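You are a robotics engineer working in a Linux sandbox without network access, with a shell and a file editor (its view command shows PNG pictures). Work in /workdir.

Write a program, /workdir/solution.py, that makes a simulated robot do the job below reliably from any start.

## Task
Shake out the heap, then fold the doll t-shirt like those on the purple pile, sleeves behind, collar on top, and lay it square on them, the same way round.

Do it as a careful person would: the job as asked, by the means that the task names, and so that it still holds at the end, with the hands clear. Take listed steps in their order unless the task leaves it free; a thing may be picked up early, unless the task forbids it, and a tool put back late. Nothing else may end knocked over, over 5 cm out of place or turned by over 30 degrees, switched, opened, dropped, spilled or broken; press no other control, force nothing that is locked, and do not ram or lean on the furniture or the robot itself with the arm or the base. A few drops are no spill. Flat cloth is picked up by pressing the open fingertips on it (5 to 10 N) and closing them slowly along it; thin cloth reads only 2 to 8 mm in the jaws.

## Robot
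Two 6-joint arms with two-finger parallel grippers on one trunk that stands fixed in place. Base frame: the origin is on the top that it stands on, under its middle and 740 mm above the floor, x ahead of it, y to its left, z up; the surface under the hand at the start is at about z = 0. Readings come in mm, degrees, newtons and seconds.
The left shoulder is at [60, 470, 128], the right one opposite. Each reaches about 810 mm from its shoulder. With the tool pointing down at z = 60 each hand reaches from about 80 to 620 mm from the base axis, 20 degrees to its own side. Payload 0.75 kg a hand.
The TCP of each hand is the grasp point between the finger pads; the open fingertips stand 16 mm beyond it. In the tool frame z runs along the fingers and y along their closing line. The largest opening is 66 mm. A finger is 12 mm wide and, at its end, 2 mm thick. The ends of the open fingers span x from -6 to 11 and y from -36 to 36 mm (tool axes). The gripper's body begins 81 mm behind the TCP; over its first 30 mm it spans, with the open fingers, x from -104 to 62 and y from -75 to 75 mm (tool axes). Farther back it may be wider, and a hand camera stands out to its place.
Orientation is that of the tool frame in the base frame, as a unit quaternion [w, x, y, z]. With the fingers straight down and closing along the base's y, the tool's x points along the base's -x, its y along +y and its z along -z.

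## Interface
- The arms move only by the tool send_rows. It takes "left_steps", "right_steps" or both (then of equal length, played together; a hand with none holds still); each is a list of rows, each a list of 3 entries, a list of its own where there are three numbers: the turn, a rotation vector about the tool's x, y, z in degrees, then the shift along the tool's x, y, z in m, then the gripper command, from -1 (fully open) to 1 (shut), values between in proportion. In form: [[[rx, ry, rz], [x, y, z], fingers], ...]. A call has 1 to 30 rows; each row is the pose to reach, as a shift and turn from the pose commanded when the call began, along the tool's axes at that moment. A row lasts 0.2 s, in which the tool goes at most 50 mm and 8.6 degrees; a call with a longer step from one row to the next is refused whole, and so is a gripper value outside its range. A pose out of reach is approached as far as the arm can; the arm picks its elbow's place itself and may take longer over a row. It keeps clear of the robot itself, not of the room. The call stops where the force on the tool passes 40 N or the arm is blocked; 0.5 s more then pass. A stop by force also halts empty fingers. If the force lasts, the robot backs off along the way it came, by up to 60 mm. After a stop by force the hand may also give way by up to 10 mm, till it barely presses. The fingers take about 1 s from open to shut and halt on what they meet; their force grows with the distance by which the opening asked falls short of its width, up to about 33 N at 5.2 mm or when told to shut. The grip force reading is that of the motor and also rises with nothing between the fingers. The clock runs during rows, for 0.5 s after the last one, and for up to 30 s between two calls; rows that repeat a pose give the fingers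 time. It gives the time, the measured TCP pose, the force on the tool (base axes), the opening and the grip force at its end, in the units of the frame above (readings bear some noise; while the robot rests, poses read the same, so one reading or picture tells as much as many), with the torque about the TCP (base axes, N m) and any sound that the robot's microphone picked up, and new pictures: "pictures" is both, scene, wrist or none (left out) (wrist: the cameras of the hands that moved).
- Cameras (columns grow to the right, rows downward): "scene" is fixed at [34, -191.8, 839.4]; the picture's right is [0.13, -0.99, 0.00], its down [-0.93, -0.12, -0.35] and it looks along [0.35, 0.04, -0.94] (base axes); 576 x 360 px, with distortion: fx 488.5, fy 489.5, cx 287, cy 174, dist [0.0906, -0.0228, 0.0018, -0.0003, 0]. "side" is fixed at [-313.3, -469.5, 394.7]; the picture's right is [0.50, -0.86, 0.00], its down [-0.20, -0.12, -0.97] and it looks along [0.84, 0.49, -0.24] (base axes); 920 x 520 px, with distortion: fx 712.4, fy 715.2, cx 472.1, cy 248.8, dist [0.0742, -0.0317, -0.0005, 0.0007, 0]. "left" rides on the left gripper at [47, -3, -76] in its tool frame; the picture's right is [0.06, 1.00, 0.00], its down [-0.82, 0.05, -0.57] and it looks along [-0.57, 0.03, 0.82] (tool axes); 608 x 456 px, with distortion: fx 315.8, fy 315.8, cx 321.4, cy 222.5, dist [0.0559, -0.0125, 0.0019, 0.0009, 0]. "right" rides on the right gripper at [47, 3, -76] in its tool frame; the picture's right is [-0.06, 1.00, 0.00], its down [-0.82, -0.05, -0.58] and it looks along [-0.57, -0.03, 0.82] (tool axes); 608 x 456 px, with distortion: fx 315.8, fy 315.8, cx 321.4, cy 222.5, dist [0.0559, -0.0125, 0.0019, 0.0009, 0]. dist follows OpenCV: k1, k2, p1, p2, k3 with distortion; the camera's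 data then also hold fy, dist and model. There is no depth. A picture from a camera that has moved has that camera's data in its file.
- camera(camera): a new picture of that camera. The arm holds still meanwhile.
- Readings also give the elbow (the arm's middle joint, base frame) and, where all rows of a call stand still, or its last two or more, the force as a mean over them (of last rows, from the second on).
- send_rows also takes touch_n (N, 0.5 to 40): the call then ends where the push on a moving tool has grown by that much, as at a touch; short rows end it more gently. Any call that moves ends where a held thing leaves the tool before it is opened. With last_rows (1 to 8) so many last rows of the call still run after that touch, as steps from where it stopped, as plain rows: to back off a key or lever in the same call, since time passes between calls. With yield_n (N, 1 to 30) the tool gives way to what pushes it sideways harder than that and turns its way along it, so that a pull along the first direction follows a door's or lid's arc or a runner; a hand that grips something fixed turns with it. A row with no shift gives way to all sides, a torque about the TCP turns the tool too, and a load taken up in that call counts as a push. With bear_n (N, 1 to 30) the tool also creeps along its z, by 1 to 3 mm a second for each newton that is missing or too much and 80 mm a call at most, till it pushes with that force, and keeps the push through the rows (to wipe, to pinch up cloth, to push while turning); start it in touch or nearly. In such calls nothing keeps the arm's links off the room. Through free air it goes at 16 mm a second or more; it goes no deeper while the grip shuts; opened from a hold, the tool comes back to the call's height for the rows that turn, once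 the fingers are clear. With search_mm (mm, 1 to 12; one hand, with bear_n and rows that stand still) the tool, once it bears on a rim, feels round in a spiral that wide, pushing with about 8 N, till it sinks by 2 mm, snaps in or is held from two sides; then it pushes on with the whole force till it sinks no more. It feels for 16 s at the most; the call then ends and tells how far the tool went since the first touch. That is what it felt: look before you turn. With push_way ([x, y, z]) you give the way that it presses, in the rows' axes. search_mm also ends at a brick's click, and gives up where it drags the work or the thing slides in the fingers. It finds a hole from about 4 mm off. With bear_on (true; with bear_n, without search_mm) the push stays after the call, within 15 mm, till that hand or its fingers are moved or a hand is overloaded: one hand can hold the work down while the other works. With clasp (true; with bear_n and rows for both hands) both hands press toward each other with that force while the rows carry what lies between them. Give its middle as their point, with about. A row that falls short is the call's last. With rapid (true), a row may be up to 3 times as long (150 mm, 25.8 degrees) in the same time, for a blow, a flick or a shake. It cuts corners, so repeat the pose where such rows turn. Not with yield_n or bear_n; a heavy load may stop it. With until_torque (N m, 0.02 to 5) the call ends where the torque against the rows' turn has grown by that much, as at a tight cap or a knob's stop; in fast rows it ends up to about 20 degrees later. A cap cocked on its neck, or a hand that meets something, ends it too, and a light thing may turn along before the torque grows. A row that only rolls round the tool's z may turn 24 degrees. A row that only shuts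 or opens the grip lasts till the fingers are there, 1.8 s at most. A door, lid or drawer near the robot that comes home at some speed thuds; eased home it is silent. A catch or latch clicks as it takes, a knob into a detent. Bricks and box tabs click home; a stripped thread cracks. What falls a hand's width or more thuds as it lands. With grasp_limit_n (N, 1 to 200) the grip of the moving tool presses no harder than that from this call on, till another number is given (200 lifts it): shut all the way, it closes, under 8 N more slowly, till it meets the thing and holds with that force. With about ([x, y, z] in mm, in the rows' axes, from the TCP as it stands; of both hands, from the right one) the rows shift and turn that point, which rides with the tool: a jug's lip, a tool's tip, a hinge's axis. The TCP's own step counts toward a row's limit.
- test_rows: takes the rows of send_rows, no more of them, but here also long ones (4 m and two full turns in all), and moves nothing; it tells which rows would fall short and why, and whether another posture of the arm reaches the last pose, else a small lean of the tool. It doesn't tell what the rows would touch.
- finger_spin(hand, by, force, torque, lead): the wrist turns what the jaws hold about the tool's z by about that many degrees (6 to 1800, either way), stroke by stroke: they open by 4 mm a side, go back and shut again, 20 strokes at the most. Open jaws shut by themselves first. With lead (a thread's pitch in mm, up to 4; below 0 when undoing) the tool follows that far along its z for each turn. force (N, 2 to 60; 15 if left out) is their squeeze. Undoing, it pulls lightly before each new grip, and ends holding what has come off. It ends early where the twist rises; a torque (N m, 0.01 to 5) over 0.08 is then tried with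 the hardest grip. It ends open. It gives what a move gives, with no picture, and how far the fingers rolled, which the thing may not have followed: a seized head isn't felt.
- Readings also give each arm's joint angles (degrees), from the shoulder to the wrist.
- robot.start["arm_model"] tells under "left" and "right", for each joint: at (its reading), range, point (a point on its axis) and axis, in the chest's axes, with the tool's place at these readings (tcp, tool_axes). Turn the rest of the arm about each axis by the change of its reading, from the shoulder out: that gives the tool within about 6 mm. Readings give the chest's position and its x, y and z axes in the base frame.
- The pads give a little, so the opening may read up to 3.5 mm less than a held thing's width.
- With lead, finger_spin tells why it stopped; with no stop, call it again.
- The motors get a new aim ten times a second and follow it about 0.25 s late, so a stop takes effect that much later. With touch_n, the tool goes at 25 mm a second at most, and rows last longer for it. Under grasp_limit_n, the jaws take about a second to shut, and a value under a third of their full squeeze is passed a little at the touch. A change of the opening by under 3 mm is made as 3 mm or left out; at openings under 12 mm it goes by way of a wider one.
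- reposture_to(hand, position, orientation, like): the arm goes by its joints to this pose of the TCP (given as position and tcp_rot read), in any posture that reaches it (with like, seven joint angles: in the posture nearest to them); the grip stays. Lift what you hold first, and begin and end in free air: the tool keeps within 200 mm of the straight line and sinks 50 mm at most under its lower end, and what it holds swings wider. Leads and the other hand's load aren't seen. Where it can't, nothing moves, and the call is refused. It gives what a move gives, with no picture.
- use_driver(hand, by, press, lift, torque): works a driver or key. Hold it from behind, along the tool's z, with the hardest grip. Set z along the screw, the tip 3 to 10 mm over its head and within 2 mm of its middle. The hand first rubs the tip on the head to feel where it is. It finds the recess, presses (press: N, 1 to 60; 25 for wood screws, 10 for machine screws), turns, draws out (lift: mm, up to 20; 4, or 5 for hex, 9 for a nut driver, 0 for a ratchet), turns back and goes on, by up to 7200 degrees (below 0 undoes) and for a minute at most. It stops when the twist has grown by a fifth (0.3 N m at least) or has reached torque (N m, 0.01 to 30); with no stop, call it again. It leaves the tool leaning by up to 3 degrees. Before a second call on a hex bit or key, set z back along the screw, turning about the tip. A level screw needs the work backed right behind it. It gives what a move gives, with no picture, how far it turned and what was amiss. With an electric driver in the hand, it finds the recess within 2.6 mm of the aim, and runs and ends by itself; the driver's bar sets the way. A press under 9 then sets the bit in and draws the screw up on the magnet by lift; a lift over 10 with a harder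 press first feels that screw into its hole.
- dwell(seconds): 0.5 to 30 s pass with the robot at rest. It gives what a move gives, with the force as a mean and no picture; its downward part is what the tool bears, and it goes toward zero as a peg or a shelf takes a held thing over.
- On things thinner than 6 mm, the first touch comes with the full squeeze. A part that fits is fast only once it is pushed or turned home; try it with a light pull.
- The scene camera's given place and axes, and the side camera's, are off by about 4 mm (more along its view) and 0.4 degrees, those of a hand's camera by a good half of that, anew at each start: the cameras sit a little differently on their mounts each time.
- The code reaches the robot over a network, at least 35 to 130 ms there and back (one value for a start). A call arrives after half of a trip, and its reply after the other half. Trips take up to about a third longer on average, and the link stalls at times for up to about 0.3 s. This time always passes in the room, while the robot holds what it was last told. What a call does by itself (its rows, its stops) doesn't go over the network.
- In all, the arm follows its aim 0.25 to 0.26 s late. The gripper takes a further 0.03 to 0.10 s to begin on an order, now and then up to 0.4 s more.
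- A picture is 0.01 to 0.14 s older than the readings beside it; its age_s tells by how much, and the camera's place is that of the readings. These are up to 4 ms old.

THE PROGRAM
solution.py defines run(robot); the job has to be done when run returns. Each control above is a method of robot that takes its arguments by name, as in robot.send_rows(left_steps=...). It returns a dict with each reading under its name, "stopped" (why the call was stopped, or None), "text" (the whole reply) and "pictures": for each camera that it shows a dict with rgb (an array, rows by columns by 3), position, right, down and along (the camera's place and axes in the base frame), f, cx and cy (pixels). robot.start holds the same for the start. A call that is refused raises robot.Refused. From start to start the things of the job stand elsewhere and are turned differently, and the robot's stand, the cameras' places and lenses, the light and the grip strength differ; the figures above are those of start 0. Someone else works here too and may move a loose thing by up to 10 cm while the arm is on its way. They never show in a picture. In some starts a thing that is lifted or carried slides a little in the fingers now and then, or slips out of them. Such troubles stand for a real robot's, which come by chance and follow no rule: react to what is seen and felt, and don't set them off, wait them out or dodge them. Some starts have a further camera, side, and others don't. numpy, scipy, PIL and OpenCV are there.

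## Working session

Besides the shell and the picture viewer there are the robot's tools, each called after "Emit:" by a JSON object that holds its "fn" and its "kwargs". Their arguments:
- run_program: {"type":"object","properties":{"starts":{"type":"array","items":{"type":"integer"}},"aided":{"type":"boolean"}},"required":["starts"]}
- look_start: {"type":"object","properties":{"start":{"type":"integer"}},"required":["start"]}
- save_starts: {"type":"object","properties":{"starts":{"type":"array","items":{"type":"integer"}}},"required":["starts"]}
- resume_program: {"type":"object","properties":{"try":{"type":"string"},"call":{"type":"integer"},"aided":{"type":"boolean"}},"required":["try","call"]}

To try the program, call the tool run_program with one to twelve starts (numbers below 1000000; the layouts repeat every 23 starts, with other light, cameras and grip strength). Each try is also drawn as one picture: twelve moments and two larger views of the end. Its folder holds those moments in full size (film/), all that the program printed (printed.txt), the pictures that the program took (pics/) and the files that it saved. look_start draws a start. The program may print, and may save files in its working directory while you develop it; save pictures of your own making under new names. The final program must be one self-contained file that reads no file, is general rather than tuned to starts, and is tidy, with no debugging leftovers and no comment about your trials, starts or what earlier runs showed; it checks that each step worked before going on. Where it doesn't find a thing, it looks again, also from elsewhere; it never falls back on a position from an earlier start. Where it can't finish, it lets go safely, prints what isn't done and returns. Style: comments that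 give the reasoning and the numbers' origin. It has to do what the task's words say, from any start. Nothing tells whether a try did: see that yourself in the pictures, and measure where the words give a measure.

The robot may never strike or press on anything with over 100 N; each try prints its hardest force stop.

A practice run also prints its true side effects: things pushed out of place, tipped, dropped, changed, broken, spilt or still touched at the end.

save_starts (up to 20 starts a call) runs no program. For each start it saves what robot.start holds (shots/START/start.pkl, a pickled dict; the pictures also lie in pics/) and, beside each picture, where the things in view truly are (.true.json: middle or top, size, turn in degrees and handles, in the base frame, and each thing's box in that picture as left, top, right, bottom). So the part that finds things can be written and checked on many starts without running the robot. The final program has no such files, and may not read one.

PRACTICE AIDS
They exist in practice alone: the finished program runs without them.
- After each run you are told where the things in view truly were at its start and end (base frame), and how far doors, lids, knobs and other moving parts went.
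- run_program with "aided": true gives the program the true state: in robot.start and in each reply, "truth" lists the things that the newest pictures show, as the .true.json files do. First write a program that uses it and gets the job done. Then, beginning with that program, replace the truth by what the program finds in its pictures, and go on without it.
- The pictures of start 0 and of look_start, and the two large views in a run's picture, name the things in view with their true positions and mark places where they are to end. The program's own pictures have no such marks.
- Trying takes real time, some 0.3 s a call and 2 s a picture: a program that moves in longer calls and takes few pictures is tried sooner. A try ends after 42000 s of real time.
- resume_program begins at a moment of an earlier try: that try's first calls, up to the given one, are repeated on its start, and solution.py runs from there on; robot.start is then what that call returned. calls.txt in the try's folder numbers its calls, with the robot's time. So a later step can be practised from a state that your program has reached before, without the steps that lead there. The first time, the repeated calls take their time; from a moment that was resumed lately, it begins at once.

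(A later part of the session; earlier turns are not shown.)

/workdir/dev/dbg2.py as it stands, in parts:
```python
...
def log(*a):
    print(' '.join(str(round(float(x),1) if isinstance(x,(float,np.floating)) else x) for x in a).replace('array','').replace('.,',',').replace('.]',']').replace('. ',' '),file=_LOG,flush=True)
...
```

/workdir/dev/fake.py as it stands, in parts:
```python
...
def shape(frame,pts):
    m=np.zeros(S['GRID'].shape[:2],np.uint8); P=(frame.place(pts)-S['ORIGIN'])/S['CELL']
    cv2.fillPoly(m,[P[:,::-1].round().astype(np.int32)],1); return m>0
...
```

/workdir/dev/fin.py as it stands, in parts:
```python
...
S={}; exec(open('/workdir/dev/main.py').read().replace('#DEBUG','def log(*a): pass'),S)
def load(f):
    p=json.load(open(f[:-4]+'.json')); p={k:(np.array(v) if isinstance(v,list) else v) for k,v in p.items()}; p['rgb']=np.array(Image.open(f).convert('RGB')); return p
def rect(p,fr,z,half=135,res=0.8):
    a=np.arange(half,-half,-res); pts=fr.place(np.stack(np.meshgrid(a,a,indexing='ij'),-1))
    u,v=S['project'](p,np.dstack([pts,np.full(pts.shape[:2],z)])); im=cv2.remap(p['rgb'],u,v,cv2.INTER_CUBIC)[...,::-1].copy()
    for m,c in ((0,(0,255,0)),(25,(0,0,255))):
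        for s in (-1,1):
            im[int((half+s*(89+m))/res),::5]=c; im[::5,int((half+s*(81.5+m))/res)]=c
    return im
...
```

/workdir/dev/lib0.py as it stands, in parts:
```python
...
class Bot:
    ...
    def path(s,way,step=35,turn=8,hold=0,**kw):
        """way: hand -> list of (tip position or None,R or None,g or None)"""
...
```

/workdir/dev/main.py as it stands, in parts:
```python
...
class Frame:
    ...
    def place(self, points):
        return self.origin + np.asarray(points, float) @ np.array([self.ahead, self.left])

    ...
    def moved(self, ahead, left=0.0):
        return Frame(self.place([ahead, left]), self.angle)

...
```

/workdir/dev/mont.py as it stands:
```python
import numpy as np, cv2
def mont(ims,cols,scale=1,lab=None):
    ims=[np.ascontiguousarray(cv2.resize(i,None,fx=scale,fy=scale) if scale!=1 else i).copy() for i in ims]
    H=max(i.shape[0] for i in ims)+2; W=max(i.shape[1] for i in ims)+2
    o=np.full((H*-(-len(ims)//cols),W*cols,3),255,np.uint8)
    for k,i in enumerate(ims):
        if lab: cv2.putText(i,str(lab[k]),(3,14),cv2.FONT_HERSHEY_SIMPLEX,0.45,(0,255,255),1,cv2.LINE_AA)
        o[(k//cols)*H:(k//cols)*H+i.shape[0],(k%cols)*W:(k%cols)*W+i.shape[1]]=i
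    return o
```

```bash
cd /workdir; python3 dev/bias.py 062; python3 dev/foldang.py 062 | head -4; python3 dev/unroll.py 062; grep -H -A1 "^MID" runs/062_start*/log.txt | grep -v '^--' | sed 's/runs.062_start//; s/.log.txt//; s/  */ /g' | paste - - | cut -c1-150; grep -H "TROUBLE\|HALT" runs/062_start*/log.txt; cat > dev/endp.py <<'E'
"""end views rectified in the true top pile shirt's frame (aided dev log)"""
import sys,glob,re,numpy as np,cv2
sys.path.insert(0,'/workdir/dev')
from fin import load,rect,S
from mont import mont
n=lambda s:[float(x) for x in re.findall(r'-?\d+\.?\d*',s)]
ims=[];lab=[]
for d in sorted(glob.glob(f'/workdir/runs/{sys.argv[1]}_start*')):
    l=[l for l in open(d+'/log.txt') if l.startswith('END pile')]
    if not l: continue
    p=n(l[0])[:3]; fr=S['Frame'](p[:2],p[2])
    for f in sorted(glob.glob(d+'/pics/*.png'))[::-1][:6]:
        if 'side' in f: continue
        P=load(f); u,v=S['project'](P,np.c_[fr.place([(90,90),(90,-90),(-90,90),(-90,-90)]),[50]*4])
        if (u>0).all() and (v>0).all() and (u<P['rgb'].shape[1]).all() and (v<P['rgb'].shape[0]).all(): break
    ims.append((255*(rect(P,fr,52.0)/255.)**.75).astype(np.uint8)); lab.append(d.split('start')[1]+' '+f.split('/')[-1][:-4])
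cv2.imwrite('/workdir/view/a.png',mont(ims,4,1,lab))
E
python3 dev/endp.py 062
```

```text
  n relA relL relT steerL swing top0L over topL topT rimR rimL | neckL shR shL foldR foldL foldA neckA
  13   -4   -6   -1    9   -2    4    2    4    3  -79   81   -3  -72   82  -69   66  -81   84
 134   -5   -5    0   -3    1    6    4    6    3  -82   82   -1  -73   75  -69   62  -88   89
  21   -3    5    0  -27    7    1    0    1    1  -83   76   -6  -84   70  -72   60  -86   86
 222   -3    3    1  -23    6   -5   -4   -5   -1  -82   81   -8  -78   68  -62   70  -87   79
 252  -13   -1   -4   -5    1   -5   -7   -5   -1  -91   77   -1  -61   75  -91   60  -87   84
 256   -7   10    3   35   -8   11    1   11    0  -92   83    3  -97   78  -61   76  -94   78
 303    5    2    1  -16    4   -1  -11    2    4  -97   76   -3  -96   74  -83   64  -92   76
 312   -3    3    0   -5    1    1    0    1    1  -75   80   -5  -77   80  -58   73  -88   81
 313  -29    6    0   12   -3   -6   -6   -6    0  -88   79   -5  -89   77  -66   73  -82   86
 319   -7  -10   -1  -17    4   -1   -3   -1    4  -76   86   -4  -77   80  -78   60  -96   75
 321  -19   -0   -2   18   -4   12   11    7    1  -85   82    1  -82   79  -70   63  -98   73
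 322  -27   13   -6   14   -4   -8   -8    7    5  -80   82    3  -78   69  -83   48  -70   98
 232  -10    2   -1   -1    0    1   -2    2    2  -84   80   -2  -80   76  -72   65  -87   82
 110   10    6    2   18    4    6    6    5    2    6    3    3   10    4   10    7    7    7
12 steerSeen swing swungTop | foldAng shoulderAng neckAng hemAng | heldNeck heldHem pinchAng
[-0.7  0.2  0.2 -0.9  1.   0.4 -3.4 -1.3 -9.3 -4.2]
[-4.   1.   0.  -1.5  1.5  0.4 -3.3  0.  -6.  -4.2]
[17.9  4.4  0.4  3.4  4.1  3.2  6.1 14.5 12.4  1. ]
062 gap before 28±14 after 61±15 | left 21±14 right -40±14
    13:8>36(6,-30) 134:37>83(36,-47) 21:26>50(34,-16) 222:8>42(-7,-49) 252:27>68(28,-40) 256:50>70(11,-59) 303:43>75(29,-46) 312:10>38(8,-30) 313:37>75(31,-43) 319:36>54(41,-12) 321:15>71(12,-59) 322:39>70(27,-42)
13:MID -1.9 print 12.4 32.1 aside 0.0	13- true rel [([-4, -6, -1]), ([ 5, -6, -0])]
134:MID 0.0 print aside 0.0	134- true rel [([-5, -5, 0]), ([ 2, -7, 0])]
21:MID -2.9 print -29.4 18.9 aside 0.0	21- true rel [([-3, 5, 0]), ([3, 4, 0])]
222:MID -3.3 print -31.7 -3.9 aside 0.0	222- true rel [([-3, 3, 1]), ([ 5, -0, -0])]
252:MID -11.5 print -27.7 45.7 aside 0.0	252- true rel [([-13, -1, -4]), ([-2, -2, -1])]
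256:MID -9.1 print -38.3 36.4 aside 0.0	256- true rel [([-7, 10, 3]), ([ 7, 10, 0])]
303:MID -1.6 print aside 0.0	303- true rel [([5, 2, 1]), ([ 9, -2, 2])]
312:MID -0.6 print aside 0.0	312- true rel [([-3, 3, 0]), ([3, 3, 1])]
313:MID -27.0 print -36.3 39.4 aside 0.0	313- true rel [([-29, 6, 0]), ([-3, 4, 0])]
319:MID 0.0 print aside 0.0	319- true rel [([ -7, -10, -1]), ([ 0, -11, -1])]
321:MID 0.0 print aside 0.0	321- true rel [([-19, -0, -2]), ([-10, -2, -1])]
322:MID 0.0 print -6.5 20.6 aside 0.0	322- true rel [([-27, 13, -6]), ([7, 9, 0])]
```

View /workdir/view/a.png

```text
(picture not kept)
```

```bash
cd /workdir; cat > dev/midv.py <<'E'
"""the picture taken before the last leg of the halving, rectified in the pile's frame"""
import sys,glob,re,numpy as np,cv2
sys.path.insert(0,'/workdir/dev')
from fin import load,rect,S
from mont import mont
n=lambda s:[float(x) for x in re.findall(r'-?\d+\.?\d*',s)]
def mid(d):
    L=open(d+'/log.txt').read().split('\n'); m=[i for i,l in enumerate(L) if l.startswith('MID')][-1]
    P=n([l for l in L[:m] if l.startswith('PILE [')][-1]); fs=sorted(glob.glob(d+'/pics/*.png'))
    k=max(i for i,f in enumerate(fs) if f.endswith('_left.png') and not any(g.endswith('scene.png') for g in fs[i-1:i]) )
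    left=[i for i,f in enumerate(fs) if f.endswith('_left.png') and np.array(load(f)['position'])[2]<140]
    f=next(f for f in fs[left[-1]:] if f.endswith('scene.png'))
    return load(f),S['Frame'](P[:2],P[2]),L[m:m+2],f
if __name__=='__main__':
    ims=[];lab=[]
    for d in sorted(glob.glob(f'/workdir/runs/{sys.argv[1]}_start*')):
        p,fr,l,f=mid(d); ims.append((255*(rect(p,fr.moved(-20),33.,170,1.0)/255.)**.7).astype(np.uint8)); lab.append(d.split('start')[1]+' '+l[0][:9]+' '+str(n(l[1])[:3]))
    cv2.imwrite('/workdir/view/a.png',mont(ims,4,1,lab))
E
python3 dev/midv.py 062
```

```text
(no output)
```

View /workdir/view/a.png

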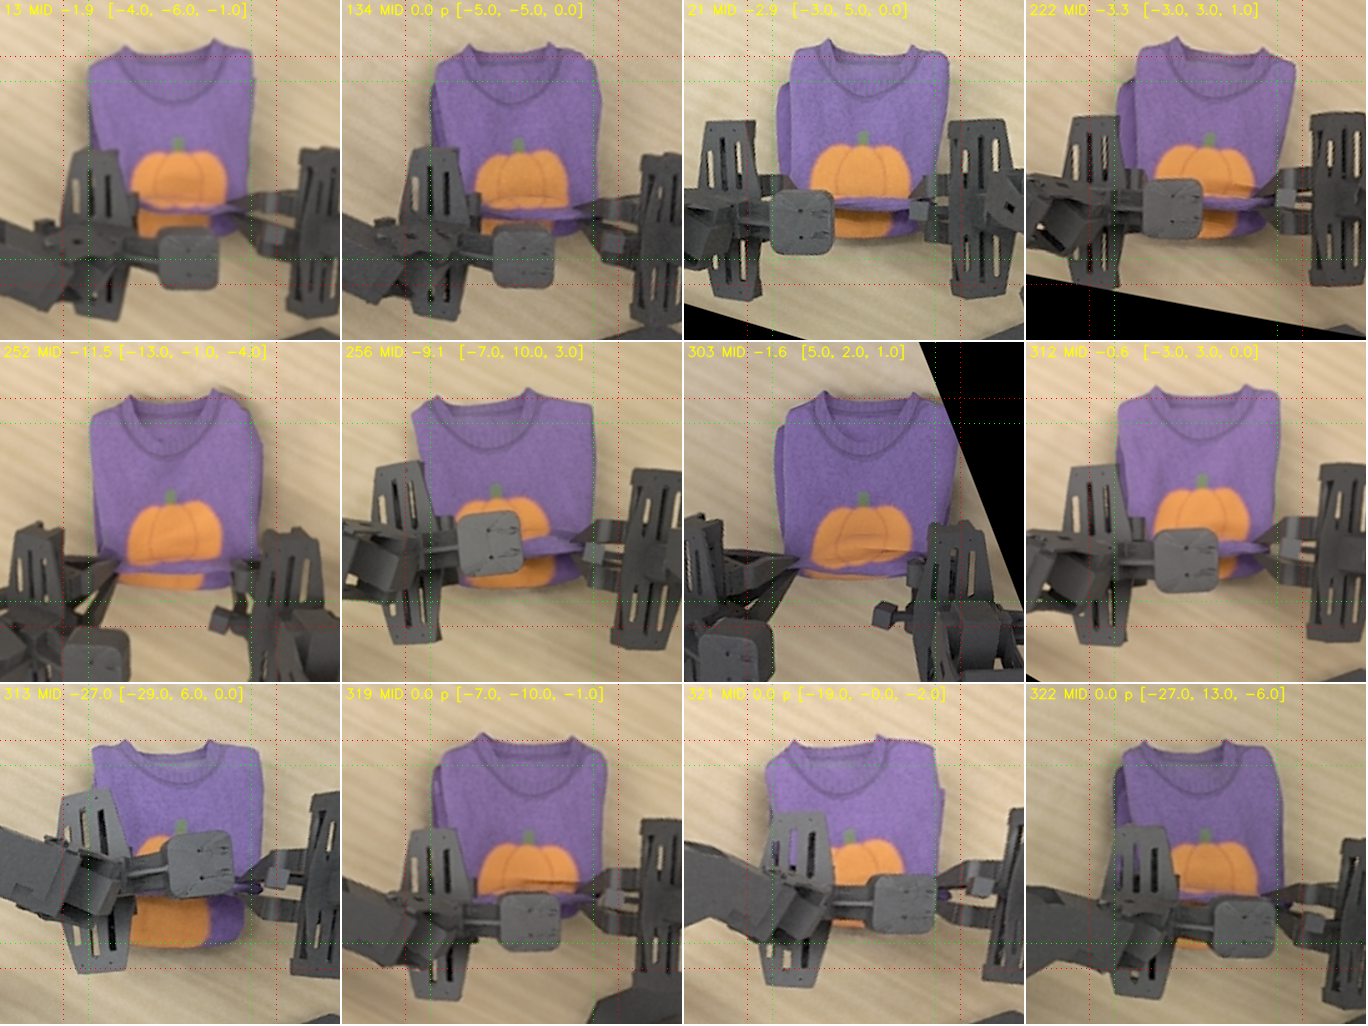

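```bash
cd /workdir && ls && wc -l dev/main.py solution.py && diff dev/main.py dev/main_062.py && echo same
```

```text
dev
pics
runs
shots
solution.py
start0
view
  1413 dev/main.py
  1452 solution.py
  2865 total
same
```

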